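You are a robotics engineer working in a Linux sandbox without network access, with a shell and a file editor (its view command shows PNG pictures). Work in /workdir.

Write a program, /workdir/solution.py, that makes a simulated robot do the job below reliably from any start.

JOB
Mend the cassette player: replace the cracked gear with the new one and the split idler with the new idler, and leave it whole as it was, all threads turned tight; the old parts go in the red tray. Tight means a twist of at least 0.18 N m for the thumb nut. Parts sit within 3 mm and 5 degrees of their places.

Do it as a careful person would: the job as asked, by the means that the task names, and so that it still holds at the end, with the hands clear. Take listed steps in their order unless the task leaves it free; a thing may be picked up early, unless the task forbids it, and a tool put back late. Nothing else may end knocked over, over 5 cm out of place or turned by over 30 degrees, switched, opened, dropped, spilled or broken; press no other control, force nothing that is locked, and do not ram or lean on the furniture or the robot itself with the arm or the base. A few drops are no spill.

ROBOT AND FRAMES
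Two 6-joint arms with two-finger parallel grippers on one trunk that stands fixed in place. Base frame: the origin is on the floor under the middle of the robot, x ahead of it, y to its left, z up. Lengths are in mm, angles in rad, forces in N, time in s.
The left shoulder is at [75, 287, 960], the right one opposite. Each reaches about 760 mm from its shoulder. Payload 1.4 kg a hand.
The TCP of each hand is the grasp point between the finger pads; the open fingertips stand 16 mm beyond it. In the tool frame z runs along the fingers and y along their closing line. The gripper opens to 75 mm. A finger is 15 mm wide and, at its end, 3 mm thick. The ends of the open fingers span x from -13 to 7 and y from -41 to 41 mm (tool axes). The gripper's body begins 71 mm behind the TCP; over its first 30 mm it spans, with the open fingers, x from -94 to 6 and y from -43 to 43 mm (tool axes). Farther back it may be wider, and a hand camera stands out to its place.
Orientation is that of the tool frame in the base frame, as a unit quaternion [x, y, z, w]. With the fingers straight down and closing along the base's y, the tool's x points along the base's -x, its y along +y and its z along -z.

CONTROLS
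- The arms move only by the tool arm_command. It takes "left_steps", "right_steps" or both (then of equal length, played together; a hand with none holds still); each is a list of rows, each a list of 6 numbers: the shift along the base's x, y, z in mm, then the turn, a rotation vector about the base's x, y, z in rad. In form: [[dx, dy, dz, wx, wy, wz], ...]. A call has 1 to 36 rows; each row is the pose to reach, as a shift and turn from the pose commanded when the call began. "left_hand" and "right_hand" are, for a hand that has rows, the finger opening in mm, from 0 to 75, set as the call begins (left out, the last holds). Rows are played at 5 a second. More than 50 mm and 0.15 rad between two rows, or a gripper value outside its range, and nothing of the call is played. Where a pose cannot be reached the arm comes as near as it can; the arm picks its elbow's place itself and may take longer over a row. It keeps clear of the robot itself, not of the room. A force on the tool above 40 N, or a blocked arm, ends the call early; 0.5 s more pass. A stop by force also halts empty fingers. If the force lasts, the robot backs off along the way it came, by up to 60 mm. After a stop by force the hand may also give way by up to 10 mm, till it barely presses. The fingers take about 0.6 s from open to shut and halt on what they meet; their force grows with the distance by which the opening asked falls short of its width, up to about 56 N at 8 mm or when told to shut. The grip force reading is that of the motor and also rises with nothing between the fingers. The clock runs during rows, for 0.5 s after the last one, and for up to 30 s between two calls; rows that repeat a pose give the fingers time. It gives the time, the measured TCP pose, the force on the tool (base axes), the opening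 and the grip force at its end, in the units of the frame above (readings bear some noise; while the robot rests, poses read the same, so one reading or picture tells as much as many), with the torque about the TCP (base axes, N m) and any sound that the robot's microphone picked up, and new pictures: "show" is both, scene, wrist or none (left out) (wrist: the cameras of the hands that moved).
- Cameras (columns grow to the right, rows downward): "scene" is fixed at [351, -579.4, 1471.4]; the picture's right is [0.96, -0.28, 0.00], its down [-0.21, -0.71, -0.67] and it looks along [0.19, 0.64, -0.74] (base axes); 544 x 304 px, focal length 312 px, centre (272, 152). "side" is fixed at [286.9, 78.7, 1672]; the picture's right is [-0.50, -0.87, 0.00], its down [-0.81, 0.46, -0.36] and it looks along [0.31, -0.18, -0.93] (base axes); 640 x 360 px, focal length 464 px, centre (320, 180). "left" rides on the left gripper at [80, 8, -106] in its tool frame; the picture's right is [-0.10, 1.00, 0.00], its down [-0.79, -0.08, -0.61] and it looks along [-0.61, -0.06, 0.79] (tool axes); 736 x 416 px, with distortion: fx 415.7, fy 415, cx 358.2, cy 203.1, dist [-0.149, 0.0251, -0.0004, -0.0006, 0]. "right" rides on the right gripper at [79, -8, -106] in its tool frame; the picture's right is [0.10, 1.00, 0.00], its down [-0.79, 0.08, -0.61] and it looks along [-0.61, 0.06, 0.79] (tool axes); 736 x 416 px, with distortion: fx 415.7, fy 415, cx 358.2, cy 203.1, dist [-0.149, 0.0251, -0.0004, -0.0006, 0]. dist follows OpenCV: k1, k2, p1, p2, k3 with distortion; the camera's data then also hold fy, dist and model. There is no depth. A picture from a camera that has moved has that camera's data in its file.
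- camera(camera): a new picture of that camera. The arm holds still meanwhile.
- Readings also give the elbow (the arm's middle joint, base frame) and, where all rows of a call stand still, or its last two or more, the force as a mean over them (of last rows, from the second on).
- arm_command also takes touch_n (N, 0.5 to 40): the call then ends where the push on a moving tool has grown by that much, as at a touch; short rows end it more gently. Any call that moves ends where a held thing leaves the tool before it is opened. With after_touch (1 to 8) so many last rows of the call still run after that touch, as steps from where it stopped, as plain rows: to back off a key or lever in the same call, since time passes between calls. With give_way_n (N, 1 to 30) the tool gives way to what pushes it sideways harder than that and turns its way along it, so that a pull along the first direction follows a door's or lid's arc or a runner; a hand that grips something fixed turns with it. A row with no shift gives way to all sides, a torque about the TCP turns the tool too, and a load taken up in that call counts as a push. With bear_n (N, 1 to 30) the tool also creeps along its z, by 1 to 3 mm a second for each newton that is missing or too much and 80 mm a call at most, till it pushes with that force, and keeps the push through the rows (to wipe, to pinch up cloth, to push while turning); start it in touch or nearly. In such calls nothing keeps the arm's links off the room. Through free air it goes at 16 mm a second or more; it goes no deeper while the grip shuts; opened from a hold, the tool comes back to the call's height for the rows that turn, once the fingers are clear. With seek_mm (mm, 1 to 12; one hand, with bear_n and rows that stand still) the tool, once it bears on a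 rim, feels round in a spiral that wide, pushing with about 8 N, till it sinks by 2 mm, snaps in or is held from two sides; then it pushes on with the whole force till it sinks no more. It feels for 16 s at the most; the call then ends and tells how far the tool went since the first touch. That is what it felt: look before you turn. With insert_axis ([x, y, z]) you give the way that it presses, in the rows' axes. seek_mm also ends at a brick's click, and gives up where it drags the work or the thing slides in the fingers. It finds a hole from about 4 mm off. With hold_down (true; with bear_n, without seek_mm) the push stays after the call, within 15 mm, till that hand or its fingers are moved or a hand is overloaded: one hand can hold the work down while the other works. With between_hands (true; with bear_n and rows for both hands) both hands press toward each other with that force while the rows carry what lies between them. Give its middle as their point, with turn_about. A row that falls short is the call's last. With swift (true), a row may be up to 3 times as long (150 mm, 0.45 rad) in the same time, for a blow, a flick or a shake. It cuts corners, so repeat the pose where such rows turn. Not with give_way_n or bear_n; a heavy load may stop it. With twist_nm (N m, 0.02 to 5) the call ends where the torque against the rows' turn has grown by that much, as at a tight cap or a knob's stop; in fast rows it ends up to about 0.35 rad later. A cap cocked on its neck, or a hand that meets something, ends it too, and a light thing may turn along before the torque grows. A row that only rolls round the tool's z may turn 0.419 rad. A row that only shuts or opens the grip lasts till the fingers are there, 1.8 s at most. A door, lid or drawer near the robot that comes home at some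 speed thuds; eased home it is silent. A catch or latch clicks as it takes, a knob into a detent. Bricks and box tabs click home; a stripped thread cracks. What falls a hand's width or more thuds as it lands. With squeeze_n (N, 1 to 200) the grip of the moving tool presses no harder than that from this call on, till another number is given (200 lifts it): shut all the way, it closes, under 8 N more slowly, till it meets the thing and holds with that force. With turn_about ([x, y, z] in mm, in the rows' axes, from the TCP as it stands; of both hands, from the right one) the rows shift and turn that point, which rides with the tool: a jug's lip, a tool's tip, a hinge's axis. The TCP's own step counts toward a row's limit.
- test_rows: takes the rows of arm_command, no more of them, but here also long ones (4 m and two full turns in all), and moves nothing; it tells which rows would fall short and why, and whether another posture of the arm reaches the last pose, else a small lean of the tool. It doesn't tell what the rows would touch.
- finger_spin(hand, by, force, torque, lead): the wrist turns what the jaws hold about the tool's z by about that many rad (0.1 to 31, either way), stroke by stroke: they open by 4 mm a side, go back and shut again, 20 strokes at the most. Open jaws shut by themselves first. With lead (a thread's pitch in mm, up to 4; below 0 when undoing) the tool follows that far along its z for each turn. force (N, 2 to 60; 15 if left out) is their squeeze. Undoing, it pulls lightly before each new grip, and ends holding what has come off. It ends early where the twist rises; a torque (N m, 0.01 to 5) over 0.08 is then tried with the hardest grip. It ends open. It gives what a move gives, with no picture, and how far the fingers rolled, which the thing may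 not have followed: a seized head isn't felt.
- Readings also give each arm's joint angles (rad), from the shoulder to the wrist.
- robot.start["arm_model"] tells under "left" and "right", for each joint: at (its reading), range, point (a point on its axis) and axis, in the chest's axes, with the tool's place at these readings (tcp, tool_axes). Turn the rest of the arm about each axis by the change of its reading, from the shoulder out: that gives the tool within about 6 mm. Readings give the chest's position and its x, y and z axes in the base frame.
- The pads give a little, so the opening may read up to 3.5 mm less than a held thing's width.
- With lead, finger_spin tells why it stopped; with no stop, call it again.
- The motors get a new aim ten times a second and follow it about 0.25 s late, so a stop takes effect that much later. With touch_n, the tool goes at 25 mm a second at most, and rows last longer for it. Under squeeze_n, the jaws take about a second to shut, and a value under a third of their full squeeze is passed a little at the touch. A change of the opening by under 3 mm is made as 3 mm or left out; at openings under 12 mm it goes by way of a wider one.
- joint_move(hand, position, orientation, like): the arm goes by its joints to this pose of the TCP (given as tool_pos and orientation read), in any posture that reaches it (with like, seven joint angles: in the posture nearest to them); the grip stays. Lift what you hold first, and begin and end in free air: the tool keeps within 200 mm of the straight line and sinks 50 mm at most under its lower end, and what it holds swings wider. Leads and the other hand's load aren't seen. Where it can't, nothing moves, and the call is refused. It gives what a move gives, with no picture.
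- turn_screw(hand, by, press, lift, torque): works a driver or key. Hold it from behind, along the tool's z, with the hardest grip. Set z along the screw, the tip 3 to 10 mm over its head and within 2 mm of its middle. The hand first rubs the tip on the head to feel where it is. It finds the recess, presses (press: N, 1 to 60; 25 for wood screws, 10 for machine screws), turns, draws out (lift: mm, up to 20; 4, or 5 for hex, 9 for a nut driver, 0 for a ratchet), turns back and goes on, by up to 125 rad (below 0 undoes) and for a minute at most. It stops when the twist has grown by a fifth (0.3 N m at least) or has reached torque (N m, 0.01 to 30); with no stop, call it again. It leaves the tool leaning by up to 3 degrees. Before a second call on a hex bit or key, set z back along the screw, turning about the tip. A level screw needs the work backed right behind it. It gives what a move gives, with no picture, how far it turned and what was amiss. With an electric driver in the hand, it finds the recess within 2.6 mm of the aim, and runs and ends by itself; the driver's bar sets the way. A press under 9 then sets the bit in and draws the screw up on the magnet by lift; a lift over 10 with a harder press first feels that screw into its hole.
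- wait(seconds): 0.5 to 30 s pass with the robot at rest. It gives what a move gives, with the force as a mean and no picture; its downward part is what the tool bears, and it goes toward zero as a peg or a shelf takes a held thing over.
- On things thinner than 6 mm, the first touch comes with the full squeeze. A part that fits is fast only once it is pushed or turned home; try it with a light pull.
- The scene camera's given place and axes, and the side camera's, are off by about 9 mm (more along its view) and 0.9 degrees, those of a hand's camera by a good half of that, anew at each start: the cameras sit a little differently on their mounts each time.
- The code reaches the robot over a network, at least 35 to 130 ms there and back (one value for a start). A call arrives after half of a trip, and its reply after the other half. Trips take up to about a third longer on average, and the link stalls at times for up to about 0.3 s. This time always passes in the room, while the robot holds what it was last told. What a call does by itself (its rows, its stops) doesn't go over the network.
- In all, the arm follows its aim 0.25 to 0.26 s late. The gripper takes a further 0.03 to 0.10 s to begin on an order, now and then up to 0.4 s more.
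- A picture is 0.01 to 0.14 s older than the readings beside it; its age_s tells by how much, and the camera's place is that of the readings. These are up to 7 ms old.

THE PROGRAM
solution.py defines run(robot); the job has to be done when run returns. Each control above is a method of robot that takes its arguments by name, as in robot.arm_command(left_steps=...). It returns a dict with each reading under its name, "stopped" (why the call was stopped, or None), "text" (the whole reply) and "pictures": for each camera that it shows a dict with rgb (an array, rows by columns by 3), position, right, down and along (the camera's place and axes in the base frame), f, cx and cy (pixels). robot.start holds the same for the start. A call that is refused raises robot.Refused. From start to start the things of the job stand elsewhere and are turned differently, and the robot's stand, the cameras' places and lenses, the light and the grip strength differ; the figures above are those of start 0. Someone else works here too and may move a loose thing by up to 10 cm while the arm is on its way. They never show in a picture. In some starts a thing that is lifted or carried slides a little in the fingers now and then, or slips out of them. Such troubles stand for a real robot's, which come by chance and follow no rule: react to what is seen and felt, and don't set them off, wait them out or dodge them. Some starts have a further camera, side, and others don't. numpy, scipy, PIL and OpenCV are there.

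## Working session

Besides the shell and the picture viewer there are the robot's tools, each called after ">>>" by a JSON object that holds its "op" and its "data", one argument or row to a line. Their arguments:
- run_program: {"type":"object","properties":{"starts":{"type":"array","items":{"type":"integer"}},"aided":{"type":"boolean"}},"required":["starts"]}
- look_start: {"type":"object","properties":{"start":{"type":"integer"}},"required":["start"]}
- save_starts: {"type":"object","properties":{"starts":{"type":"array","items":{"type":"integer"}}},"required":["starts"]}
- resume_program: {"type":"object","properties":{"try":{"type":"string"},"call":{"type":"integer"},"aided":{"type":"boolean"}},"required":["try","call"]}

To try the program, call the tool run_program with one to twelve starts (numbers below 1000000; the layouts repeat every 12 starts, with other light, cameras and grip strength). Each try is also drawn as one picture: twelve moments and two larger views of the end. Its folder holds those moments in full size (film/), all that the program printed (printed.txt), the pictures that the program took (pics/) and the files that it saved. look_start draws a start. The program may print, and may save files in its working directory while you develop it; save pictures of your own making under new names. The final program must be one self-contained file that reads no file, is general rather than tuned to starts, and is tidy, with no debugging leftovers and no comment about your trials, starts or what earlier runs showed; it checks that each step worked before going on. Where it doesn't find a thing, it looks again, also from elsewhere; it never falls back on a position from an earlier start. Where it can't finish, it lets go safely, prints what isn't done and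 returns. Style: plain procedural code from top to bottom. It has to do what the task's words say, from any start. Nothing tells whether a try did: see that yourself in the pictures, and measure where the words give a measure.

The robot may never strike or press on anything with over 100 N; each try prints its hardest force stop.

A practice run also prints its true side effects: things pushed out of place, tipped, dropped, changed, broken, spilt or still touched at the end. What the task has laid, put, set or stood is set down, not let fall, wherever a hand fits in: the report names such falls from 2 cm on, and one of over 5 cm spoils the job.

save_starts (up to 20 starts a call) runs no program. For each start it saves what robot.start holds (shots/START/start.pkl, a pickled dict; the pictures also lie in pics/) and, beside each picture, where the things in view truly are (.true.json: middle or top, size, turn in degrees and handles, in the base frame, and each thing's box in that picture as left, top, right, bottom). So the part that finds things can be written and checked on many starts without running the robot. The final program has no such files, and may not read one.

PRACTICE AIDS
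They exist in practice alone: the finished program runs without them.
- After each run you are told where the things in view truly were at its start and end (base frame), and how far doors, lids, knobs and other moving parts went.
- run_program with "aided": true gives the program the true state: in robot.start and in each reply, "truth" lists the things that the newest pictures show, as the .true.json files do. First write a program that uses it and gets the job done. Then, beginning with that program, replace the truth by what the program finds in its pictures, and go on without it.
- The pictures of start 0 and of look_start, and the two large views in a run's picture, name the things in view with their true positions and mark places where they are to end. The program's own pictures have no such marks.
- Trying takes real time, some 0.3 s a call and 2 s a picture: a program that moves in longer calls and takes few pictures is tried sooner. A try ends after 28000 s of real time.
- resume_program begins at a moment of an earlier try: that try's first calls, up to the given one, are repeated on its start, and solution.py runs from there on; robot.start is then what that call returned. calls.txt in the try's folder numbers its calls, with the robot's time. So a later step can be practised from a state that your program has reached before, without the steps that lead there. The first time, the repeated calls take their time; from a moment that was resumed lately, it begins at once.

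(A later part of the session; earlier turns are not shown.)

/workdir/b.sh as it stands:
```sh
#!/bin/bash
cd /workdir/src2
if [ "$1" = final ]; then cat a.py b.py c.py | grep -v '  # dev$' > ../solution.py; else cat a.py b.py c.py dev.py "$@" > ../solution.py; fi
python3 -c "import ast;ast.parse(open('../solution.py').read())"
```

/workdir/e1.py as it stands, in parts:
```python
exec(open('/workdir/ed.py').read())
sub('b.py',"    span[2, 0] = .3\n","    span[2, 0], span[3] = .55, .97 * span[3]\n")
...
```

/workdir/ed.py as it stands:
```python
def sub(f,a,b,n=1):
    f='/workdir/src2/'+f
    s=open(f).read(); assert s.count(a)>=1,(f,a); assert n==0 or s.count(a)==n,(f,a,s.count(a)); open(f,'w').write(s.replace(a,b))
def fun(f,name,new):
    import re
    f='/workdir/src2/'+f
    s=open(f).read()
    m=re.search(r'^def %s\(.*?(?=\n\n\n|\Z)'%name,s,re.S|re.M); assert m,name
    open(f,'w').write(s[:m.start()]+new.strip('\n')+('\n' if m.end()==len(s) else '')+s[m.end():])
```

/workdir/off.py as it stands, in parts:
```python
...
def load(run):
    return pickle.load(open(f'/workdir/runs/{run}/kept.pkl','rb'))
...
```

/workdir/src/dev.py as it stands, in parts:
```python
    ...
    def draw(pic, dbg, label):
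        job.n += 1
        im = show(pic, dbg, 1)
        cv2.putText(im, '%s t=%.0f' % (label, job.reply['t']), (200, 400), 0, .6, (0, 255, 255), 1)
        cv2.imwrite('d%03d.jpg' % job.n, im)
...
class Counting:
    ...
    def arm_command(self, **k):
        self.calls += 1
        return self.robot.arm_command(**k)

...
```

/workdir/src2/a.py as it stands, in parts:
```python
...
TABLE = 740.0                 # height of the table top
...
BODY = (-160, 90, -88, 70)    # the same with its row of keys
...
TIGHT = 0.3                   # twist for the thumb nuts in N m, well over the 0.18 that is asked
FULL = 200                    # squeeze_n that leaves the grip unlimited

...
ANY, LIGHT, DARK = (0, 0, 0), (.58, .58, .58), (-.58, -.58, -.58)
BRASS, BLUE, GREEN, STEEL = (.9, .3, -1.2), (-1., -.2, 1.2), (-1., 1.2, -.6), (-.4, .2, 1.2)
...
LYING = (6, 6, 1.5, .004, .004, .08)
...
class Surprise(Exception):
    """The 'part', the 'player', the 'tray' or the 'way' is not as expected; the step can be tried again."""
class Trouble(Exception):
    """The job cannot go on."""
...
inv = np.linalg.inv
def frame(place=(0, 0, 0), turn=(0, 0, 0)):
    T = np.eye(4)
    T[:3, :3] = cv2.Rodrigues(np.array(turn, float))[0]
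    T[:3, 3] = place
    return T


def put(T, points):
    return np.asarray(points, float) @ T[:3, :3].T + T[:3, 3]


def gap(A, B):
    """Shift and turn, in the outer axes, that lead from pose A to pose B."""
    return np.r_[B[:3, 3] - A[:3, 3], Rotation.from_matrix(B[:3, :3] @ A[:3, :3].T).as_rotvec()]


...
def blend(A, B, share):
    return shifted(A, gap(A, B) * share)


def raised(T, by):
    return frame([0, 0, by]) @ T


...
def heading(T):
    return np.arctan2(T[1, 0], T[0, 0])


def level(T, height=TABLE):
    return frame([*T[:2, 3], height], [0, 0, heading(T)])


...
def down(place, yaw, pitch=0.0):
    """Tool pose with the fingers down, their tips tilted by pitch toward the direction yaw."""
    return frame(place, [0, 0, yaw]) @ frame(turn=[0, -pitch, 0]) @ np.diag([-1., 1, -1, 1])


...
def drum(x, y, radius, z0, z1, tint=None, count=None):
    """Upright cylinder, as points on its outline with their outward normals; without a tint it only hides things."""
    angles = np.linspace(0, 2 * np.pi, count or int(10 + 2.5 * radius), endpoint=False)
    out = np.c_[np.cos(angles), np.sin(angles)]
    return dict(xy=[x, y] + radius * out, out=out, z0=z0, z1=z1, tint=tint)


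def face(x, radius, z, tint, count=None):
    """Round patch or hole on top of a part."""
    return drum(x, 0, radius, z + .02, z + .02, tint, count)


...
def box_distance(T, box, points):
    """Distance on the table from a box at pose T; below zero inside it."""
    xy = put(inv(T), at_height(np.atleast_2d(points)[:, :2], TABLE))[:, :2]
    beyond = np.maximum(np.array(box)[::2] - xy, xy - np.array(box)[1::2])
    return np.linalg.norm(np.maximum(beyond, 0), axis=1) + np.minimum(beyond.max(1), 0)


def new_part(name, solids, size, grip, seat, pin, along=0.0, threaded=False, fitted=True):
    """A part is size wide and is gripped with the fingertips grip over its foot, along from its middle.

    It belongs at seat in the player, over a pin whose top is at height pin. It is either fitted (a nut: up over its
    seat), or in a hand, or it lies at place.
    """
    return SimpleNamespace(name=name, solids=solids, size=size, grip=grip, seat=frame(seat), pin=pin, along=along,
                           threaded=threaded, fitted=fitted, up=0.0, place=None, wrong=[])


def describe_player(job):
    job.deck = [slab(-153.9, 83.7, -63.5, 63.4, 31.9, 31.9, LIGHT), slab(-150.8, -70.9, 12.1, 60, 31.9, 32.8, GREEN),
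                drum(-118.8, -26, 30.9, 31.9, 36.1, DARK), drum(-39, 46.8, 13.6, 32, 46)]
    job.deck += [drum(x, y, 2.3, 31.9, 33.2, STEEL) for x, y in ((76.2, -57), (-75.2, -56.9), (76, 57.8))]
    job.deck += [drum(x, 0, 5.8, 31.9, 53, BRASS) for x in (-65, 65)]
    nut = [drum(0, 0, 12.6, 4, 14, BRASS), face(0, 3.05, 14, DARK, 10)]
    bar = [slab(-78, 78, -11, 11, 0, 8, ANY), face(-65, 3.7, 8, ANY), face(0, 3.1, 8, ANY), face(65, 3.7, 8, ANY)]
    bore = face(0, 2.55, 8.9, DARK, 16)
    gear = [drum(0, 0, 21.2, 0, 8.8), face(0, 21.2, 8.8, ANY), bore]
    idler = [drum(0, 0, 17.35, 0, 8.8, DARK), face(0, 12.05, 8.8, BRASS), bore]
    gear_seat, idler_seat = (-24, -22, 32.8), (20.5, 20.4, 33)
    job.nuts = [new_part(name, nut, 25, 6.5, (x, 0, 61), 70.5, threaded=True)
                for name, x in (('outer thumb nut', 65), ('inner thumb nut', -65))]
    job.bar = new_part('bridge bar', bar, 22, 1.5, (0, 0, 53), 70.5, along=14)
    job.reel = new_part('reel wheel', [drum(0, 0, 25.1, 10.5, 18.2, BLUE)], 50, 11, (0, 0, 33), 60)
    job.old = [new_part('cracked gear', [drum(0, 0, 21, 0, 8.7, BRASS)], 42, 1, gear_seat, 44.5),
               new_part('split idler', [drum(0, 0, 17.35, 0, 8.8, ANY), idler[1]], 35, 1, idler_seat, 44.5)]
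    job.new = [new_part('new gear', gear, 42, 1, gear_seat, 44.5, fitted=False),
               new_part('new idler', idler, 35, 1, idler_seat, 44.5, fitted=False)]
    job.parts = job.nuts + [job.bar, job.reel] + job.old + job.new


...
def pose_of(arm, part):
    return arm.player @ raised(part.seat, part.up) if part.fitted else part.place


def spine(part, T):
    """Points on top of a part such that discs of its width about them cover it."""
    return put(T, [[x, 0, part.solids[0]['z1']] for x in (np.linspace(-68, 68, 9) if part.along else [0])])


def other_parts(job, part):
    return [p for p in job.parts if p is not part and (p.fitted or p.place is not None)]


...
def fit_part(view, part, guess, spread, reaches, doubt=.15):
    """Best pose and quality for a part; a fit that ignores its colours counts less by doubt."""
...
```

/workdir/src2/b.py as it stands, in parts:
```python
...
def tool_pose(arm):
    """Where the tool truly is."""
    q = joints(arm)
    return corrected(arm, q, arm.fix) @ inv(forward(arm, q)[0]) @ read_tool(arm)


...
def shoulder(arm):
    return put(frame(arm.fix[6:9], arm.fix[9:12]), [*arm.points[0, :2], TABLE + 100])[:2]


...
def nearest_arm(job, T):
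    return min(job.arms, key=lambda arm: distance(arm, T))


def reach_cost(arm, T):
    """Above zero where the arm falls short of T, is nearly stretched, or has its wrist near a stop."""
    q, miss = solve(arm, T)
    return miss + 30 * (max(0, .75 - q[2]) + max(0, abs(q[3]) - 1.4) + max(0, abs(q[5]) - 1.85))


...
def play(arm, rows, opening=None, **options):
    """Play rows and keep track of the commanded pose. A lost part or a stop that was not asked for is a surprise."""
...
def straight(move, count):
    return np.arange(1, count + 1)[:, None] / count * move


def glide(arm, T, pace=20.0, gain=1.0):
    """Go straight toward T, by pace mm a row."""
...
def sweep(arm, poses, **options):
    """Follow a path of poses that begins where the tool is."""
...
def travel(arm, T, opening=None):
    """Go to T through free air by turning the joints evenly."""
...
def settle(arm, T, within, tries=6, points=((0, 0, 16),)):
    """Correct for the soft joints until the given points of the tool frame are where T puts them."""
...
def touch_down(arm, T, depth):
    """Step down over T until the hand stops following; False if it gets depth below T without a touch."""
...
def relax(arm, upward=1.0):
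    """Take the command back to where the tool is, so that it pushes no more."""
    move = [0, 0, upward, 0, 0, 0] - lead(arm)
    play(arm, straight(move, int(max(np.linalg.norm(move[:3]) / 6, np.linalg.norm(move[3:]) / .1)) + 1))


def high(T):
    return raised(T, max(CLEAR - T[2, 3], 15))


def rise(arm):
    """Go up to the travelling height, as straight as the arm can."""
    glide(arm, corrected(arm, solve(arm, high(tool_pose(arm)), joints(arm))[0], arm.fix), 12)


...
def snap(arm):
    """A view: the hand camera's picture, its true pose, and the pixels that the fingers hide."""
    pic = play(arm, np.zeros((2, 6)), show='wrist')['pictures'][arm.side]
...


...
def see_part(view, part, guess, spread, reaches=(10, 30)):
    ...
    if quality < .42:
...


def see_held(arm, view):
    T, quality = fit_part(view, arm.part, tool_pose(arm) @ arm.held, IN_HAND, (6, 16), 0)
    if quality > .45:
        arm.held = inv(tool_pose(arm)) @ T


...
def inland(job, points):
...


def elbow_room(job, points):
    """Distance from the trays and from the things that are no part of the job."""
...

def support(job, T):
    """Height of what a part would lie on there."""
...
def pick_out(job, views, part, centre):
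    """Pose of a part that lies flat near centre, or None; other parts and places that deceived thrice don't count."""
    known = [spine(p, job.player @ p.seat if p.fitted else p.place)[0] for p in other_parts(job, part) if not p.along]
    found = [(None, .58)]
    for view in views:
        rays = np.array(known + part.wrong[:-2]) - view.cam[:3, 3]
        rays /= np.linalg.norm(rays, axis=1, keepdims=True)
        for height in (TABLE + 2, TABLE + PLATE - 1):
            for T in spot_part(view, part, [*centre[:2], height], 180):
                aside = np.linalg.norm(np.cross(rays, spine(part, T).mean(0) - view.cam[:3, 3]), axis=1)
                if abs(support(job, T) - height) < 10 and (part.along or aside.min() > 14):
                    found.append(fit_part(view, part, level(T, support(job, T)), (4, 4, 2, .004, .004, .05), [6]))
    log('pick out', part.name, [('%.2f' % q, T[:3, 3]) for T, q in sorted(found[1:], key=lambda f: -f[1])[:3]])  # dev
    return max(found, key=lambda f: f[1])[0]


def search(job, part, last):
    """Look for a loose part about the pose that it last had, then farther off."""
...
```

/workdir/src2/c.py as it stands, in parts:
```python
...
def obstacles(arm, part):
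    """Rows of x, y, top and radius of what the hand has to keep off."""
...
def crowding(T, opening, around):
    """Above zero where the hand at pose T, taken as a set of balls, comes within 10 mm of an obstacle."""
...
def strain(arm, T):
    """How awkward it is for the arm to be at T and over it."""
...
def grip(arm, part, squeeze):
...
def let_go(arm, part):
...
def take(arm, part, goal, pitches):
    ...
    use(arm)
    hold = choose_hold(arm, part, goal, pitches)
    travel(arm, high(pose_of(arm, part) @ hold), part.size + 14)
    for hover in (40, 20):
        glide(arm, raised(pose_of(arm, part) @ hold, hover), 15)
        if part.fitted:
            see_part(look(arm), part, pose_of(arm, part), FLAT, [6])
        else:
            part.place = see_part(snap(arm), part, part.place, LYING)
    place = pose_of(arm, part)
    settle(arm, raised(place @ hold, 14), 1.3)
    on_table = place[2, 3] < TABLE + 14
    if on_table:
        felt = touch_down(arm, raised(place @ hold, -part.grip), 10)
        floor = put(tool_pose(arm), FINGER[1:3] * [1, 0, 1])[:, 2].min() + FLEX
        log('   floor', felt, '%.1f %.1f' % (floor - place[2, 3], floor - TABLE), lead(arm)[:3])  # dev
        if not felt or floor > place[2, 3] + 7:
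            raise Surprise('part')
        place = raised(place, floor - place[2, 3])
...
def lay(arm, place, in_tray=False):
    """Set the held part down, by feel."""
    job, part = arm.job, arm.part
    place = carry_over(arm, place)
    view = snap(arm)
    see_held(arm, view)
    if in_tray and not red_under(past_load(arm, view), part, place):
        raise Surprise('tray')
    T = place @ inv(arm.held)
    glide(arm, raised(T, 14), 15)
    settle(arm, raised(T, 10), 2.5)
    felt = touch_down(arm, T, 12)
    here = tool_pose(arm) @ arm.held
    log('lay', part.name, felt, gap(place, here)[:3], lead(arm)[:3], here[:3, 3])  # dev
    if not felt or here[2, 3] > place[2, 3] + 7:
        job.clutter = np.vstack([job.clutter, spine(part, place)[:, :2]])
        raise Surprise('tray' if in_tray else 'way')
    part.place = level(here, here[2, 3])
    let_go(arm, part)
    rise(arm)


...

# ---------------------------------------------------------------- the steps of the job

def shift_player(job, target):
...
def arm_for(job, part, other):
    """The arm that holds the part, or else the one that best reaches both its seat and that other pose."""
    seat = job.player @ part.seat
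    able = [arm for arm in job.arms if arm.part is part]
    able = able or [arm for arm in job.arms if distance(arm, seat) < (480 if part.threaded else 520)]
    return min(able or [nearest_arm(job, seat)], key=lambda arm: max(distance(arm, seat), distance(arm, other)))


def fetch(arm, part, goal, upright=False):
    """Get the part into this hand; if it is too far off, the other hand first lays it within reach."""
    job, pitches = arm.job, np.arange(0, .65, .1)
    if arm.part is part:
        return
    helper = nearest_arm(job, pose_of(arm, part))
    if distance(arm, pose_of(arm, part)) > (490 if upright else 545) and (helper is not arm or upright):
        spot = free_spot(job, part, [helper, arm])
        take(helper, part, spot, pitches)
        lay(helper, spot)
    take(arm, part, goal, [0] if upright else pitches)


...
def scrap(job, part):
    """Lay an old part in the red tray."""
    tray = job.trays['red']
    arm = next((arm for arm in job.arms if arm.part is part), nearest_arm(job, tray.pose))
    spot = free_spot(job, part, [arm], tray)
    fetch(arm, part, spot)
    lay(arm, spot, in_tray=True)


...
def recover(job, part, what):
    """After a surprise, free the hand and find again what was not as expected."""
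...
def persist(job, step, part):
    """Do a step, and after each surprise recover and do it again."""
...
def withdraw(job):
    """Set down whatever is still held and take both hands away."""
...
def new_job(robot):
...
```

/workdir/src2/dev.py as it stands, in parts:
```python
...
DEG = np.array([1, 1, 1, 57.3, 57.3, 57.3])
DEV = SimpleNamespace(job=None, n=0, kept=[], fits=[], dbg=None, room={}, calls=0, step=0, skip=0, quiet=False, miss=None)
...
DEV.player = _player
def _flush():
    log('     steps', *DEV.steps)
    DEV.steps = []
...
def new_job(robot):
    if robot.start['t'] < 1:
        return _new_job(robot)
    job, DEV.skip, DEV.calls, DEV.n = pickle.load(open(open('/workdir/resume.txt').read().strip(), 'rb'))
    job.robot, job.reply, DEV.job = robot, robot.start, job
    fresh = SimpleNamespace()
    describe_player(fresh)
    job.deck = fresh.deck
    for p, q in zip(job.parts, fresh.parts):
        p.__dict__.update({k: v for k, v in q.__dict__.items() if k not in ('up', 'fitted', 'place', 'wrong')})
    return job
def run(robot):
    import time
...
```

```bash
cd /workdir && cat > e2.py <<'E'
exec(open('/workdir/ed.py').read())
sub('a.py','''def describe_player(job):
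''','''def shape_nut(nut, upright):
    """Give a thumb nut the shape and the grip that it has with its neck down, or else with its neck up."""
    body = [drum(0, 0, 12.6, 4, 14, BRASS)] if upright else [drum(0, 0, 12.6, 0, 10, BRASS), drum(0, 0, 7, 10, 14, ANY)]
    nut.upright, nut.solids, nut.grip = upright, body + [face(0, 3.05, 14, DARK, 10)], 6.5 if upright else 1
    return nut


def describe_player(job):
''')
sub('a.py',"    nut = [drum(0, 0, 12.6, 4, 14, BRASS), face(0, 3.05, 14, DARK, 10)]\n","")
sub('a.py',"job.nuts = [new_part(name, nut, 25, 6.5, (x, 0, 61), 70.5, threaded=True)","job.nuts = [shape_nut(new_part(name, [], 25, 0, (x, 0, 61), 70.5, threaded=True), True)")
sub('a.py',"threaded=threaded, fitted=fitted, up=0.0,","threaded=threaded, fitted=fitted, upright=True, up=0.0,")
sub('a.py',"FULL = 200 ","TIPPING = (-.66, .82)         # least and greatest pitch of a hand whose fingertips are on the table\nFULL = 200 ")
sub('b.py','''def see_held(arm, view):''','''def see_way_up(view, nut):
    """It is a surprise if a loose nut lies the other way up than was thought."""
    thought = nut.upright
    neck_down, neck_up = (fit_part(view, shape_nut(nut, way), nut.place, LYING, (10, 30))[1] for way in (True, False))
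    shape_nut(nut, neck_down > neck_up + .17 if max(neck_down, neck_up) > .55 else thought)
    if nut.upright != thought:
        raise Surprise('way')


def see_held(arm, view):''')
fun('b.py','free_spot','''
def room_at(job, part, points, tray=None):
    """Room that is left around a part if it is laid at each of the points, on the table or in a tray."""
    others = [p for p in other_parts(job, part) if not p.fitted]
    limits = [cKDTree(spine(p, p.place)[:, :2]).query(points)[0] - p.size / 2 for p in others]
    if tray:
        limits += [-box_distance(tray.pose, tray.box, points) - 8]
    else:
        limits += [elbow_room(job, points), box_distance(job.player, BODY, points), inland(job, points) + 5,
                   450 - np.linalg.norm(points - job.mat[:2, 3], axis=1)]
    return np.min(limits, 0) - part.size / 2


def table_grid(step):
    return np.mgrid[220:700:step, -600:600:step].reshape(2, -1).T.astype(float)


def free_spot(job, part, arms, tray=None):
    """A pose for the part, on the table or in a tray, with room around it and in easy reach of those arms."""
    spots = table_grid(6)
    far = np.array([np.linalg.norm(spots - shoulder(arm), axis=1) for arm in arms])
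    effort = (np.maximum(0, far - 430) ** 2 / 200 + np.maximum(0, 300 - far) / 2).sum(0)
    effort += .05 * np.linalg.norm(spots - job.player[:2, 3], axis=1)
    spots, effort = spots[far.max(0) < 640], effort[far.max(0) < 640]
    options = []
    for yaw in np.arange(0, np.pi, np.pi / 8) if part.along else [0]:
        ends = spine(part, frame(turn=[0, 0, yaw]))[::2, :2]
        room = np.min([room_at(job, part, spots + end, tray) for end in ends], 0)
        cost = effort * (.3 if tray else 1) + np.maximum(0, 35 - room) ** 2 / 15 + 30 * np.maximum(0, 7 - room)
        options.append((cost.min(), frame([*spots[cost.argmin()], TABLE + (4 if tray else 0)], [0, 0, yaw])))
        DEV.room[cost.min()] = room[cost.argmin()]  # dev
    DEV.spot(part, arms, *min(options, key=lambda option: option[0]))  # dev
    return min(options, key=lambda option: option[0])[1]
''')
sub('b.py','''    found = [(None, .58)]
''','''    shape = SimpleNamespace(name=part.name, solids=part.solids[:1] if part.threaded else part.solids)
    found = [(None, .58)]
''')
sub('b.py',"found.append(fit_part(view, part, level(T, support(job, T))","found.append(fit_part(view, shape, level(T, support(job, T))")
sub('c.py','''            part.place = see_part(snap(arm), part, part.place, LYING)
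    place = pose_of(arm, part)
''','''            view = snap(arm)
            if part.threaded:
                see_way_up(view, part)
            part.place = see_part(view, part, part.place, LYING)
    place = pose_of(arm, part)
''')
sub('c.py','''# ---------------------------------------------------------------- the steps of the job
''','''def tipping(centre, yaw, pitch):
    """Tool pose with the fingertips on the table, on both sides of a nut."""
    return down([centre[0] + 4 * np.cos(yaw), centre[1] + 4 * np.sin(yaw), TABLE + 15], yaw, pitch)


def tipping_place(job, nut):
    """The arm, the spot on the table and the direction that leave the hand most room to tip a nut over."""
    spots, options = table_grid(25), []
    for arm in job.arms:
        around = obstacles(arm, nut)
        near = np.linalg.norm(spots - shoulder(arm), axis=1) < 470
        for spot in spots[near & (room_at(job, nut, spots) > 15)]:
            for yaw in np.arange(12) * np.pi / 6:
                poses = [tipping(spot, yaw, pitch) for pitch in TIPPING]
                cost = sum(crowding(T, 55, around) for T in poses) + .02 * np.linalg.norm(spot - nut.place[:2, 3])
                if cost < 60:
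                    options.append((cost + sum(strain(arm, T) for T in poses), arm, spot, yaw))
    if not options:
        raise Trouble(f'there is no room to turn the {nut.name} over')
    log('tipping', len(options), [(o[0], o[1].side, o[2], o[3]) for o in [min(options, key=lambda option: option[0])]])  # dev
    return min(options, key=lambda option: option[0])[1:]


def tilt_to(arm, T):
    sweep(arm, [blend(tool_pose(arm), T, share) for share in np.linspace(0, 1, 15)])


def turn_over(job, nut):
    """Right a nut that lies neck up: tip it onto its rim, take it again from the other side and tip it onward."""
    arm, spot, yaw = tipping_place(job, nut)
    fetch(arm, nut, frame([*spot, TABLE]))
    lay(arm, frame([*spot, TABLE]))
    back, forth = TIPPING
    travel(arm, high(tipping(spot, yaw, back)), 42)
    for hover in (45, 25):
        glide(arm, raised(tipping(nut.place[:2, 3], yaw, back), hover), 15)
        nut.place = see_part(snap(arm), nut, nut.place, LYING)
    centre = nut.place[:2, 3]
    for height in (5, 12.6):
        T = tipping(centre, yaw, back)
        settle(arm, raised(T, 12), 1.3)
        touch_down(arm, T, 10)
        relax(arm, -3)
        grip(arm, nut, 25)
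        log('   tip grip', gap(T, tool_pose(arm)) * DEG, DEV.see(arm, nut))  # dev
        held = put(inv(tool_pose(arm)), [*centre, tool_pose(arm)[2, 3] - 15 + height])
        glide(arm, raised(T, 25), 8)
        T = tipping(centre, yaw, forth)
        tilt_to(arm, raised(T, 25))
        settle(arm, raised(T, 12), 2.5)
        touch_down(arm, T, 10)
        log('   tip down', gap(T, tool_pose(arm)) * DEG, DEV.see(arm, nut))  # dev
        let_go(arm, nut)
        log('   tip open', gap(T, tool_pose(arm)) * DEG, DEV.see(arm, nut))  # dev
        centre = put(tool_pose(arm), held)[:2]
        glide(arm, raised(tool_pose(arm), 12), 6)
        tilt_to(arm, raised(tipping(centre, yaw, back), 12))
    rise(arm)
    shape_nut(nut, True).place = frame([*centre, TABLE])


# ---------------------------------------------------------------- the steps of the job
''')
sub('c.py','''    seat = job.player @ part.seat
    arm = arm_for(job, part, seat if part.fitted else part.place)
''','''    if not part.upright:
        turn_over(job, part)
    seat = job.player @ part.seat
    arm = arm_for(job, part, seat if part.fitted else part.place)
''')
sub('c.py','''    seat = job.player @ part.seat
    able =''','''    seat = job.player @ part.seat
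    able =''')
sub('dev.py',"def _flush():","""def _see(arm, part):
    snap(arm)
    DEV.draw('dev', (DEV.job.reply['pictures'][arm.side], [], []))
    c = [t for t in DEV.job.reply.get('truth') or [] if t['name'].split()[-1] == part.name.split()[-1]]
    t = min(c, key=lambda t: np.linalg.norm(np.array(t['centre']) - tool_pose(arm)[:3, 3]), default=None)
    return t and (t['centre'], t['tilt'])
DEV.see = _see
def _flush():""")
sub('dev.py',"if k not in ('up', 'fitted', 'place', 'wrong')})","if k not in ('up', 'fitted', 'place', 'wrong')})\n    for arm in job.arms:\n        if arm.span[2, 0] < .5: arm.span[2, 0], arm.span[3] = .55, .97 * arm.span[3]")
E
python3 e2.py && ./b.sh && cat > t5.py <<'E'
exec(open('off.py').read())
import time
def log(*a): print('   ',*a)
for s in (13,14,15,16,17,18,19,20,22,23):
    job=pickle.load(open(f'runs/030_start{s}/ck11.pkl','rb'))[0]
    for arm in job.arms: arm.span[2,0]=.55; arm.span[3]*=.97
    t=time.time(); tipping_place(job,job.nuts[0]); print(s,job.nuts[0].place[:2,3],'%.1fs'%(time.time()-t))
E
python3 t5.py | sed 's/np.float64//g;s/array//g'
```

```text
    tipping 370 [((5.989201641549104), 'right', ([ 345., -425.]), (4.71238898038469))]
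13 [ 496.7 -216.1] 9.7s
    tipping 276 [((2.593561535539202), 'right', ([ 420., -325.]), (5.235987755982989))]
14 [ 417.3 -215.7] 5.3s
    tipping 744 [((2.363677029950466), 'right', ([ 220., -125.]), (1.5707963267948966))]
15 [ 298.3 -120.5] 22.8s
    tipping 152 [((3.5029816840919987), 'right', ([ 445., -400.]), (4.71238898038469))]
16 [ 446.6 -269.7] 3.5s
    tipping 302 [((3.0816483253987688), 'right', ([ 395., -350.]), (5.235987755982989))]
17 [ 429.2 -251.2] 6.5s
    tipping 299 [((2.8908746317325473), 'right', ([ 395., -250.]), (5.235987755982989))]
18 [ 394.5 -144.1] 6.8s
    tipping 408 [((3.0401328355066655), 'right', ([ 345., -250.]), (5.235987755982989))]
19 [ 364.7 -143.6] 8.8s
    tipping 351 [((5.0568158315997875), 'right', ([ 345., -275.]), (5.235987755982989))]
20 [269.5 -65.2] 11.1s
    tipping 281 [((3.4554797287738723), 'right', ([ 345., -375.]), (4.71238898038469))]
22 [ 377.  -251.7] 6.0s
    tipping 613 [((4.926519781343503), 'right', ([ 345., -350.]), (5.235987755982989))]
23 [ 346.6 -119.2] 13.1s
```

```bash
cd /workdir && python3 - <<'E'
exec(open('/workdir/ed.py').read())
sub('c.py','''    spots, options = table_grid(25), []
    for arm in job.arms:
''','''    spots, options = table_grid(30), []
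    for arm in holders(job, nut) or job.arms:
''')
sub('c.py',"    able = [arm for arm in job.arms if arm.part is part]\n    able = able or [arm","    able = holders(job, part) or [arm")
sub('c.py',"    arm = next((arm for arm in job.arms if arm.part is part), nearest_arm(job, tray.pose))\n","    arm, = holders(job, part) or [nearest_arm(job, tray.pose)]\n")
sub('b.py','''def reach_cost(arm, T):''','''def holders(job, part):
    return [arm for arm in job.arms if arm.part is part]


def reach_cost(arm, T):''')
E
cat > src2/x_flip.py <<'E'

def _run(robot):
    job = new_job(robot)
    DEV.skip = 0
    nut = job.nuts[0]
    def again(job, nut):
        if not nut.upright:
            turn_over(job, nut)
        arm = arm_for(job, nut, nut.place)
        fetch(arm, nut, job.player @ nut.seat, upright=True)
        lay(arm, free_spot(job, nut, [arm]))
        log('RESULT', DEV.see(arm, nut))
    persist(job, turn_over, nut)
    persist(job, again, nut)
    withdraw(job)
E
./b.sh x_flip.py; grep "=== step 2" runs/030_start{19,16,13}/log.txt; echo /workdir/runs/030_start19/ck2.pkl > resume.txt
```

```text
runs/030_start19/log.txt: 356 #84 === step 2 park inner thumb nut call 196
runs/030_start16/log.txt: 344 #75 === step 2 park inner thumb nut call 181
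runs/030_start13/log.txt: 352 #71 === step 2 park inner thumb nut call 180
```

>>> {"op": "resume_program", "data": {
  "try": "030_start19",
  "call": 196,
  "aided": true
}}

```text
start 19: the program ran to its end; ended at 648 s after 231 calls; force stops 0; side effects: none; picture: runs/032_start19/film.png
truly, at the start (base frame, mm): cassette player middle [487.0, 50.0, 776.0], turned -96.0 degrees; gear middle [410.0, 265.0, 748.0], turned -90.0 degrees; idler middle [491.0, 288.0, 748.0], turned -19.0 degrees; reel wheel middle [492.0, 14.0, 782.0], turned -96.0 degrees; bridge bar middle [492.0, 14.0, 797.0], turned -96.0 degrees; thumb nut middle [499.0, 79.0, 808.0], turned -96.0 degrees; thumb nut middle [485.0, -50.0, 808.0], turned -96.0 degrees; cracked gear middle [473.0, 41.0, 777.0], turned -96.0 degrees; split idler middle [510.0, -8.0, 777.0], turned -96.0 degrees; deck scrap top [496.0, -219.0, 744.0], turned -95.0 degrees; red tray middle [496.0, -219.0, 752.0], turned -95.0 degrees; blue tray middle [475.0, 285.0, 746.0], turned -90.0 degrees
truly, at the end (base frame, mm): cassette player middle [417.0, 17.0, 776.0], turned -96.0 degrees; gear middle [410.0, 265.0, 748.0], turned -90.0 degrees; idler middle [491.0, 288.0, 748.0], turned -19.0 degrees; reel wheel middle [422.0, -19.0, 782.0], turned -96.0 degrees; bridge bar middle [422.0, -19.0, 797.0], turned -96.0 degrees; thumb nut middle [429.0, 46.0, 808.0], turned -96.0 degrees; thumb nut middle [373.0, -152.0, 747.0], turned -149.0 degrees; cracked gear middle [403.0, 7.0, 777.0], turned -96.0 degrees; split idler middle [441.0, -41.0, 777.0], turned -96.0 degrees; deck scrap top [496.0, -219.0, 744.0], turned -95.0 degrees; blue tray middle [475.0, 285.0, 746.0],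 turned -90.0 degrees; red tray middle [496.0, -219.0, 752.0], turned -95.0 degrees; orange t-shirt middle [591.0, 533.0, 781.0], its own corners (two of the hem, then the upper outer ends) [[590.0, 523.0, 783.0], [597.0, 526.0, 745.0], [610.0, 593.0, 745.0], [648.0, 491.0, 745.0]], the middle of its top edge [652.0, 538.0, 746.0], 17% lying open; yellow tub middle [610.0, -492.0, 762.0], turned -90.0 degrees; teal tray middle [600.0, 540.0, 746.0], turned -90.0 degrees
```

```bash
cd /workdir && grep -vE "see outer|steps" runs/032_start19/log.txt | cut -c1-200 | sed 's/np.float64//g;s/array//g;s/  */ /g'; python3 - <<'E'
import cv2,numpy as np,re
ns=[int(re.search(r'#(\d+)',l)[1]) for l in open('/workdir/runs/032_start19/log.txt') if ' tip ' in l and ('tip grip' in l or 'tip down' in l or 'tip open' in l)]
ims=[cv2.resize(cv2.imread(f'/workdir/runs/032_start19/d{n:03d}.jpg')[60:360,150:600],None,fx=.75,fy=.75) for n in ns[:12]]
while len(ims)%3: ims.append(ims[0]*0)
cv2.imwrite('/workdir/v.png',np.vstack([np.hstack(ims[i:i+3]) for i in range(0,len(ims),3)]))
E
```

```text
 356 #84 === step 0 turn_over outer thumb nut call 196
 356 #84 tipping 319 [((3.5043522142893955), 'right', ([ 340., -270.]), (5.235987755982989))]
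 356 #84 take outer thumb nut right pitch 0.0 cost 0.1 d 340 turn -0.5
 381 #90 floor True -0.4 -0.4 [ -2.6 -1. -14. ]
 386 #91 held [-1.5 0.1 21.9] tip [137.1 -40.2 5.5] ax [0. 0.3] yaw 95 q2 1.82 q5 0.35 w 24.1 F [-0.8, 0.1, -0.9] Mz 0.0 lead [ 1.6 0.9 2.4 -0.1 -0.1 0.1]
 401 #92 lay outer thumb nut True [-0.6 -0.1 -1.1] [ 0.8 1.2 -11.8] [ 339.4 -270.1 738.9]
 423 #95 tip grip [-0.3 0.4 4.4 0.7 0.9 0. ] ([343.0, -278.0, 747.0], 0)
 436 #96 tip down [ 1.4 -1.5 0.9 -1.7 -0.6 0.3] ([352.0, -289.0, 752.0], 87)
 439 #97 tip open [ 0.6 -1.2 2. -2. -0.6 0.4] ([351.0, -290.0, 752.0], 90)
 454 #98 tip grip [-0.5 1.6 3.7 0.5 0.3 -0.2] ([350.0, -290.0, 752.0], 90)
 467 #99 tip down [ 1.9 -1.4 0.3 -1.3 -0.3 0.7] ([356.0, -297.0, 751.0], 176)
 470 #100 tip open [ 2.4 -0.9 1.2 -1.4 -0.4 0.9] ([358.0, -298.0, 747.0], 180)
 477 #100 === step 1 again outer thumb nut call 291
 477 #100 take outer thumb nut right pitch 0.0 cost 0.9 d 290 turn -0.0
 482 #102 SURPRISE way tip [283. -38.8 49.4] ax [-0.2 1. ] yaw 96 q2 2.01 q5 -0.05 w 39.1 F [-0.1, 0.0, 1.2] Mz -0.02 lead [-0.9 -0.7 -1.6 -0.5 0.3 0.4] [('thumb nut', [429.0, 46.0, 808.0], -96.0
 487 #105 pick out outer thumb nut [('0.65', ([ 354.9, -289. , 737.4])), ('0.30', ([ 435.4, -143. , 743.9])), ('0.12', ([ 268.8, -152.6, 739.5]))]
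 487 #105 tipping 317 [((0.898553249131951), 'right', ([ 370., -300.]), (5.235987755982989))]
 487 #105 take outer thumb nut right pitch 0.0 cost 0.1 d 293 turn 0.0
 508 #111 floor True 2.6 0.8 [ 0.2 -0.3 -11.1]
 512 #112 held [ 1.2 0.1 15.1] tip [282.6 -37.6 0.1] ax [ 0.2 -0.1] yaw 96 q2 2.03 q5 -0.05 w 24.1 F [0.5, 0.5, 2.2] Mz 0.03 lead [-0.5 -0.1 -3.6 -0. 0.1 0. ]
 526 #113 lay outer thumb nut True [-0.1 0.1 -0.6] [ -0.6 -0.4 -13.4] [ 369.9 -299.9 739.4]
 548 #116 tip grip [ 0.4 -1.1 4. 0.5 0.4 -0.2] ([373.0, -308.0, 747.0], 180)
 561 #117 tip down [ 3.5 -2. 2. -1.4 -0.8 0.1] ([383.0, -319.0, 753.0], 93)
 564 #118 tip open [ 3.7 -1.4 2.8 -1.7 -1. 0.1] ([382.0, -319.0, 753.0], 90)
 578 #119 tip grip [-1. 0.5 3.9 0.6 0.3 -0.2] ([381.0, -319.0, 753.0], 90)
 592 #120 tip down [ 2.8 -1.6 0.9 -1.1 -0.6 0.1] ([389.0, -327.0, 751.0], 4)
 595 #121 tip open [ 2.4 -1.8 1.7 -1.4 -0.6 0.3] ([389.0, -328.0, 747.0], 0)
 601 #121 take outer thumb nut right pitch 0.0 cost 0.9 d 324 turn -0.0
 618 #127 floor True 1.6 0.9 [ -1.2 0.1 -10.6]
 623 #128 held [-0. 0.2 22. ] tip [309.4 -4.1 7.2] ax [0. 0.] yaw 90 q2 1.86 q5 -0.04 w 24.1 F [2.3, 0.1, 0.1] Mz 0.01 lead [ 1.7 0.2 2.2 -0.1 -0.3 -0.1]
 627 #128 spot outer thumb nut [ 364. -144.] yaw 0.0 room 35 cost 7 [339]
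 638 #129 lay outer thumb nut True [ 1.3 0.3 -1. ] [ -2.5 -0.2 -11.9] [ 365.3 -143.7 739. ]
 644 #130 RESULT ([373.0, -152.0, 747.0], 0)
 648 #130 END cpu 21 calls 427 pics 31
```

View /workdir/v.png

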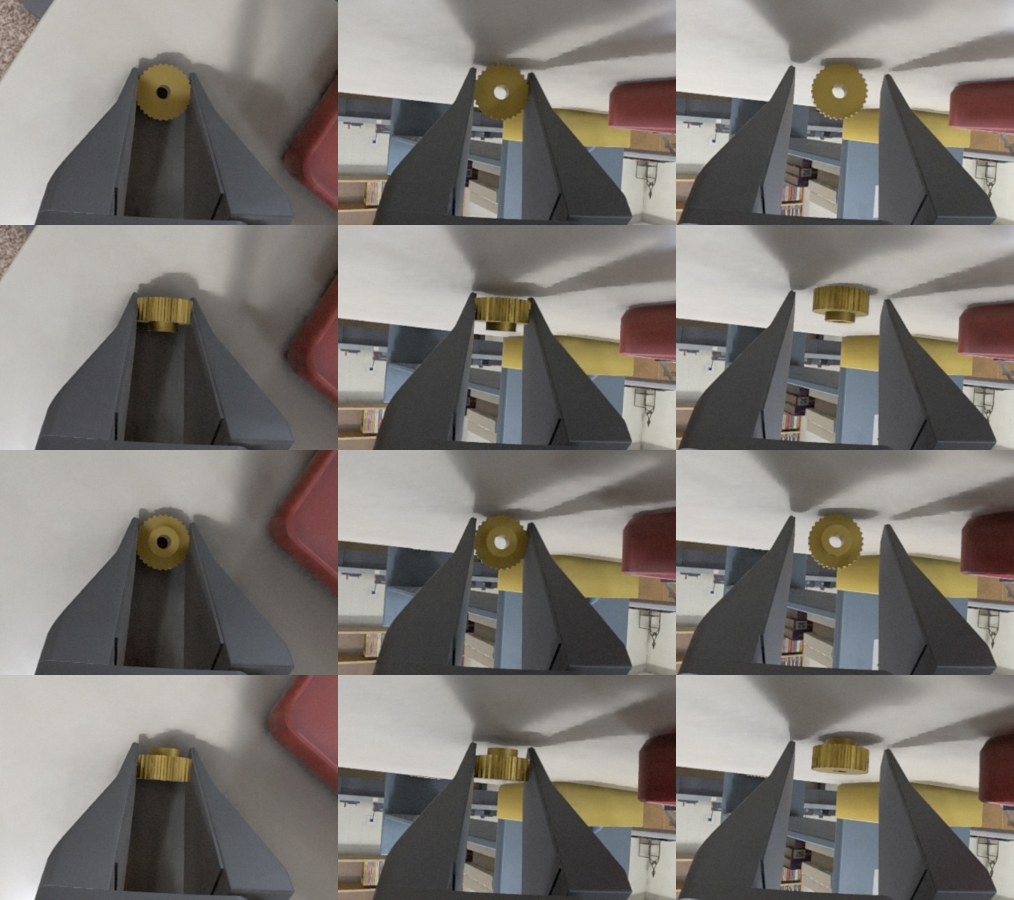

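```bash
cd /workdir && cat > src2/x_drop.py <<'E'

def _run(robot):
    job = new_job(robot)
    DEV.skip = 0
    name, seed, count, over = open('/workdir/drop.txt').read().split()
    rng = np.random.default_rng(int(seed))
    part = next(p for p in job.parts if p.name.replace(' ', '_') == name)
    def get(job, part):
        if not part.upright:
            turn_over(job, part)
        arm = arm_for(job, part, pose_of(arm_for(job, part, job.player), part))
        fetch(arm, part, job.player @ part.seat)
    def truth():
        r = job.reply = robot.arm_command(right_steps=[[0] * 6] * 8, show='scene')
        return [(t['centre'], t['tilt']) for t in r['truth'] if t['name'].split()[-1] == part.name.split()[-1] and t['centre'][2] < 800 or t['name'] == part.name]
    persist(job, get, part)
    for k in range(int(count)):
        arm, = holders(job, part)
        if over == 'player':
            xy = put(job.player, [rng.uniform(-80, 110), rng.uniform(-60, 20), 0])[:2]
        else:
            xy = free_spot(job, part, [arm])[:2, 3] + rng.uniform(-10, 10, 2)
        a = rng.uniform(0, 2 * np.pi)
        v = np.array([np.cos(a), np.sin(a), 0, 0, 0, 0]) * rng.uniform(0, 30)
        T = high(frame([*(xy - 3 * v[:2]), TABLE], [0, 0, heading(tool_pose(arm) @ arm.held)]) @ inv(arm.held))
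        travel(arm, T)
        arm.part = None
        play(arm, straight(v * 5, 5), part.size + 10)
        part.place = tool_pose(arm) @ arm.held
        log('DROP', k, xy, 'v %.0f' % (5 * np.linalg.norm(v)), truth())
        recover(job, part, 'part')
        persist(job, get, part)
    withdraw(job)
E
./b.sh x_drop.py; echo "outer_thumb_nut 1 10 table" > drop.txt
```

```text
(no output)
```

>>> {"op": "resume_program", "data": {
  "try": "030_start19",
  "call": 196,
  "aided": true
}}

```text
start 19: the program crashed; ended at 609 s after 192 calls; force stops 0; side effects: none; picture: runs/033_start19/film.png
truly, at the start (base frame, mm): cassette player middle [487.0, 50.0, 776.0], turned -96.0 degrees; gear middle [410.0, 265.0, 748.0], turned -90.0 degrees; idler middle [491.0, 288.0, 748.0], turned -19.0 degrees; reel wheel middle [492.0, 14.0, 782.0], turned -96.0 degrees; bridge bar middle [492.0, 14.0, 797.0], turned -96.0 degrees; thumb nut middle [499.0, 79.0, 808.0], turned -96.0 degrees; thumb nut middle [485.0, -50.0, 808.0], turned -96.0 degrees; cracked gear middle [473.0, 41.0, 777.0], turned -96.0 degrees; split idler middle [510.0, -8.0, 777.0], turned -96.0 degrees; deck scrap top [496.0, -219.0, 744.0], turned -95.0 degrees; red tray middle [496.0, -219.0, 752.0], turned -95.0 degrees; blue tray middle [475.0, 285.0, 746.0], turned -90.0 degrees
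truly, at the end (base frame, mm): cassette player middle [417.0, 17.0, 776.0], turned -96.0 degrees; gear middle [410.0, 265.0, 748.0], turned -90.0 degrees; idler middle [491.0, 288.0, 748.0], turned -19.0 degrees; reel wheel middle [422.0, -19.0, 782.0], turned -96.0 degrees; bridge bar middle [422.0, -19.0, 797.0], turned -96.0 degrees; thumb nut middle [429.0, 46.0, 808.0], turned -96.0 degrees; thumb nut middle [341.0, -266.0, 753.0], turned 171.0 degrees; cracked gear middle [403.0, 7.0, 777.0], turned -96.0 degrees; split idler middle [441.0, -41.0, 777.0], turned -96.0 degrees; deck scrap top [496.0, -219.0, 744.0], turned -95.0 degrees; red tray middle [496.0, -219.0, 752.0], turned -95.0 degrees; blue tray middle [475.0, 285.0, 746.0], turned -90.0 degrees; orange t-shirt middle [591.0, 533.0, 781.0], its own corners (two of the hem, then the upper outer ends) [[590.0, 523.0, 783.0], [597.0, 526.0, 745.0], [610.0, 593.0, 745.0], [648.0, 491.0, 745.0]], the middle of its top edge [652.0, 538.0, 746.0], 17% lying open; yellow tub middle [610.0, -492.0, 762.0], turned -90.0 degrees; teal tray middle [600.0, 540.0, 746.0], turned -90.0 degrees
Traceback (most recent call last):
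  File "solution.py", line 1697, in run
    _run(robot)
    ~~~~^^^^^^^
  File "solution.py", line 1731, in _run
    recover(job, part, 'part')
    ~~~~~~~^^^^^^^^^^^^^^^^^^^
  File "solution.py", line 1542, in recover
    part.place = search(job, part, last)
                 ~~~~~~^^^^^^^^^^^^^^^^^
  File "solution.py", line 1007, in search
    raise Trouble(f'the {part.name} was not found')
<run_path>.Trouble: the outer thumb nut was not found
```

```bash
cd /workdir && cat > dr.sh <<'E'
d=$(ls -d /workdir/runs/* | tail -1); grep -E "DROP|pick out|SURPRISE|TROUBLE|tipping|bad grip|stops so" $d/log.txt | sed 's/np.float64//g;s/array//g;s/  */ /g;s/SURPRISE \([a-z]*\).*/SURPRISE \1/;s/tipping.*/tipping/' | cut -c1-130 | head -${1:-70}; tail -3 $d/printed.txt | cut -c1-200
E
chmod +x dr.sh; ./dr.sh
```

```text
 390 #91 DROP 0 [ 364.2 -135. ] v 142 [([321.0, -206.0, 747.0], 0)]
 390 #91 SURPRISE part
 398 #98 pick out outer thumb nut [('0.41', ([330.6, -0.1, 765.8])), ('0.38', ([329.6, -64.2, 765.3])), ('0.37', ([328.8, -22.4, 7
 401 #102 pick out outer thumb nut [('0.55', ([ 316.9, -190.4, 739.9])), ('0.42', ([331.4, -47.1, 766.4])), ('0.39', ([332.9, -24.
 405 #106 pick out outer thumb nut [('0.63', ([ 314.8, -200.1, 739.3])), ('0.44', ([460.7, 26.2, 772.2])), ('0.42', ([330.7, 30.5,
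 437 #113 DROP 1 [ 360.2 -145.5] v 61 [([352.0, -117.0, 747.0], 0)]
 437 #113 SURPRISE part
 441 #119 pick out outer thumb nut [('0.67', ([ 342.6, -110.2, 740.5])), ('0.47', ([376.3, 5.5, 772.6])), ('0.40', ([ 248.7, -106.
 475 #126 DROP 2 [ 365. -153.4] v 81 [([372.0, -129.0, 747.0], 0)]
 475 #126 SURPRISE part
 480 #131 pick out outer thumb nut [('0.69', ([ 361.9, -120.8, 740.2])), ('0.48', ([322.4, -67.6, 766.3])), ('0.40', ([323.9, -47.
 514 #138 DROP 3 [ 360.6 -138.2] v 68 [([379.0, -183.0, 747.0], 0)]
 514 #138 SURPRISE part
 520 #141 pick out outer thumb nut [('0.79', ([ 371.5, -173.9, 738.6])), ('0.32', ([327.3, 21.2, 766.7])), ('0.24', ([323.9, -21.5
 551 #148 DROP 4 [ 356.7 -145.9] v 39 [([341.0, -266.0, 753.0], 90)]
 551 #148 SURPRISE part
 555 #153 pick out outer thumb nut [('0.56', ([ 331.3, -248.1, 739.8])), ('0.40', ([375.6, 6.9, 772.1])), ('0.39', ([322.6, -65.9,
 559 #157 pick out outer thumb nut [('0.40', ([408.3, -69.6, 771.2])), ('0.35', ([409.1, -87.9, 772.3])), ('0.32', ([ 222.1, -108.
 563 #161 pick out outer thumb nut [('0.42', ([323.9, -60.4, 765.3])), ('0.40', ([327.5, 28.5, 765.7])), ('0.39', ([460.1, 26.2, 7
 566 #166 pick out outer thumb nut [('0.48', ([160. , -14.9, 740.3])), ('0.40', ([162.4, -95.6, 739.9])), ('0.35', ([ 335.1, -265.
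 569 #171 pick out outer thumb nut [('0.47', ([374.9, 4.6, 772.2])), ('0.31', ([322.5, -71.1, 766.4])), ('0.31', ([328.7, 16.3, 76
 574 #172 pick out outer thumb nut [('0.42', ([ 328.9, -248.2, 740.6]))]
 577 #176 pick out outer thumb nut [('0.50', ([460.1, 25.4, 772.2])), ('0.39', ([330.8, -70.1, 767.1])), ('0.32', ([336.9, 19.9, 7
 580 #181 pick out outer thumb nut [('0.34', ([341.4, -51.5, 771.5])), ('0.27', ([345.5, 39.3, 766.7])), ('0.24', ([344. , 16.5, 7
 584 #185 pick out outer thumb nut [('0.52', ([ 338.7, -260.4, 739.4])), ('0.44', ([462.1, 27.2, 772.6])), ('0.43', ([ 336.5, -247
 590 #189 pick out outer thumb nut [('0.45', ([459.9, 127.2, 771.6])), ('0.40', ([328.8, -0.2, 765.8])), ('0.39', ([330.9, 42.3, 7
 593 #193 pick out outer thumb nut [('0.42', ([330.7, 37.4, 765.3])), ('0.40', ([325.5, -29.9, 766.4])), ('0.39', ([324.6, -7. , 7
 597 #197 pick out outer thumb nut [('0.39', ([460.3, 28.2, 772.2])), ('0.33', ([410.4, 98.2, 771.2])), ('0.32', ([341.2, 68.8, 76
 602 #199 pick out outer thumb nut [('0.34', ([ 337.2, -251.9, 740.4])), ('0.14', ([ 294.4, -168. , 740.2]))]
 605 #204 pick out outer thumb nut [('0.48', ([ 254.4, -250.9, 740.2])), ('0.47', ([ 336.3, -259. , 740. ])), ('0.39', ([ 257.5, -
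 609 #209 pick out outer thumb nut [('0.46', ([ 333.4, -248.6, 739.3])), ('0.46', ([ 243.1, -410.3, 739.4])), ('0.45', ([ 192. , -
  File "solution.py", line 1007, in search
    raise Trouble(f'the {part.name} was not found')
<run_path>.Trouble: the outer thumb nut was not found
```

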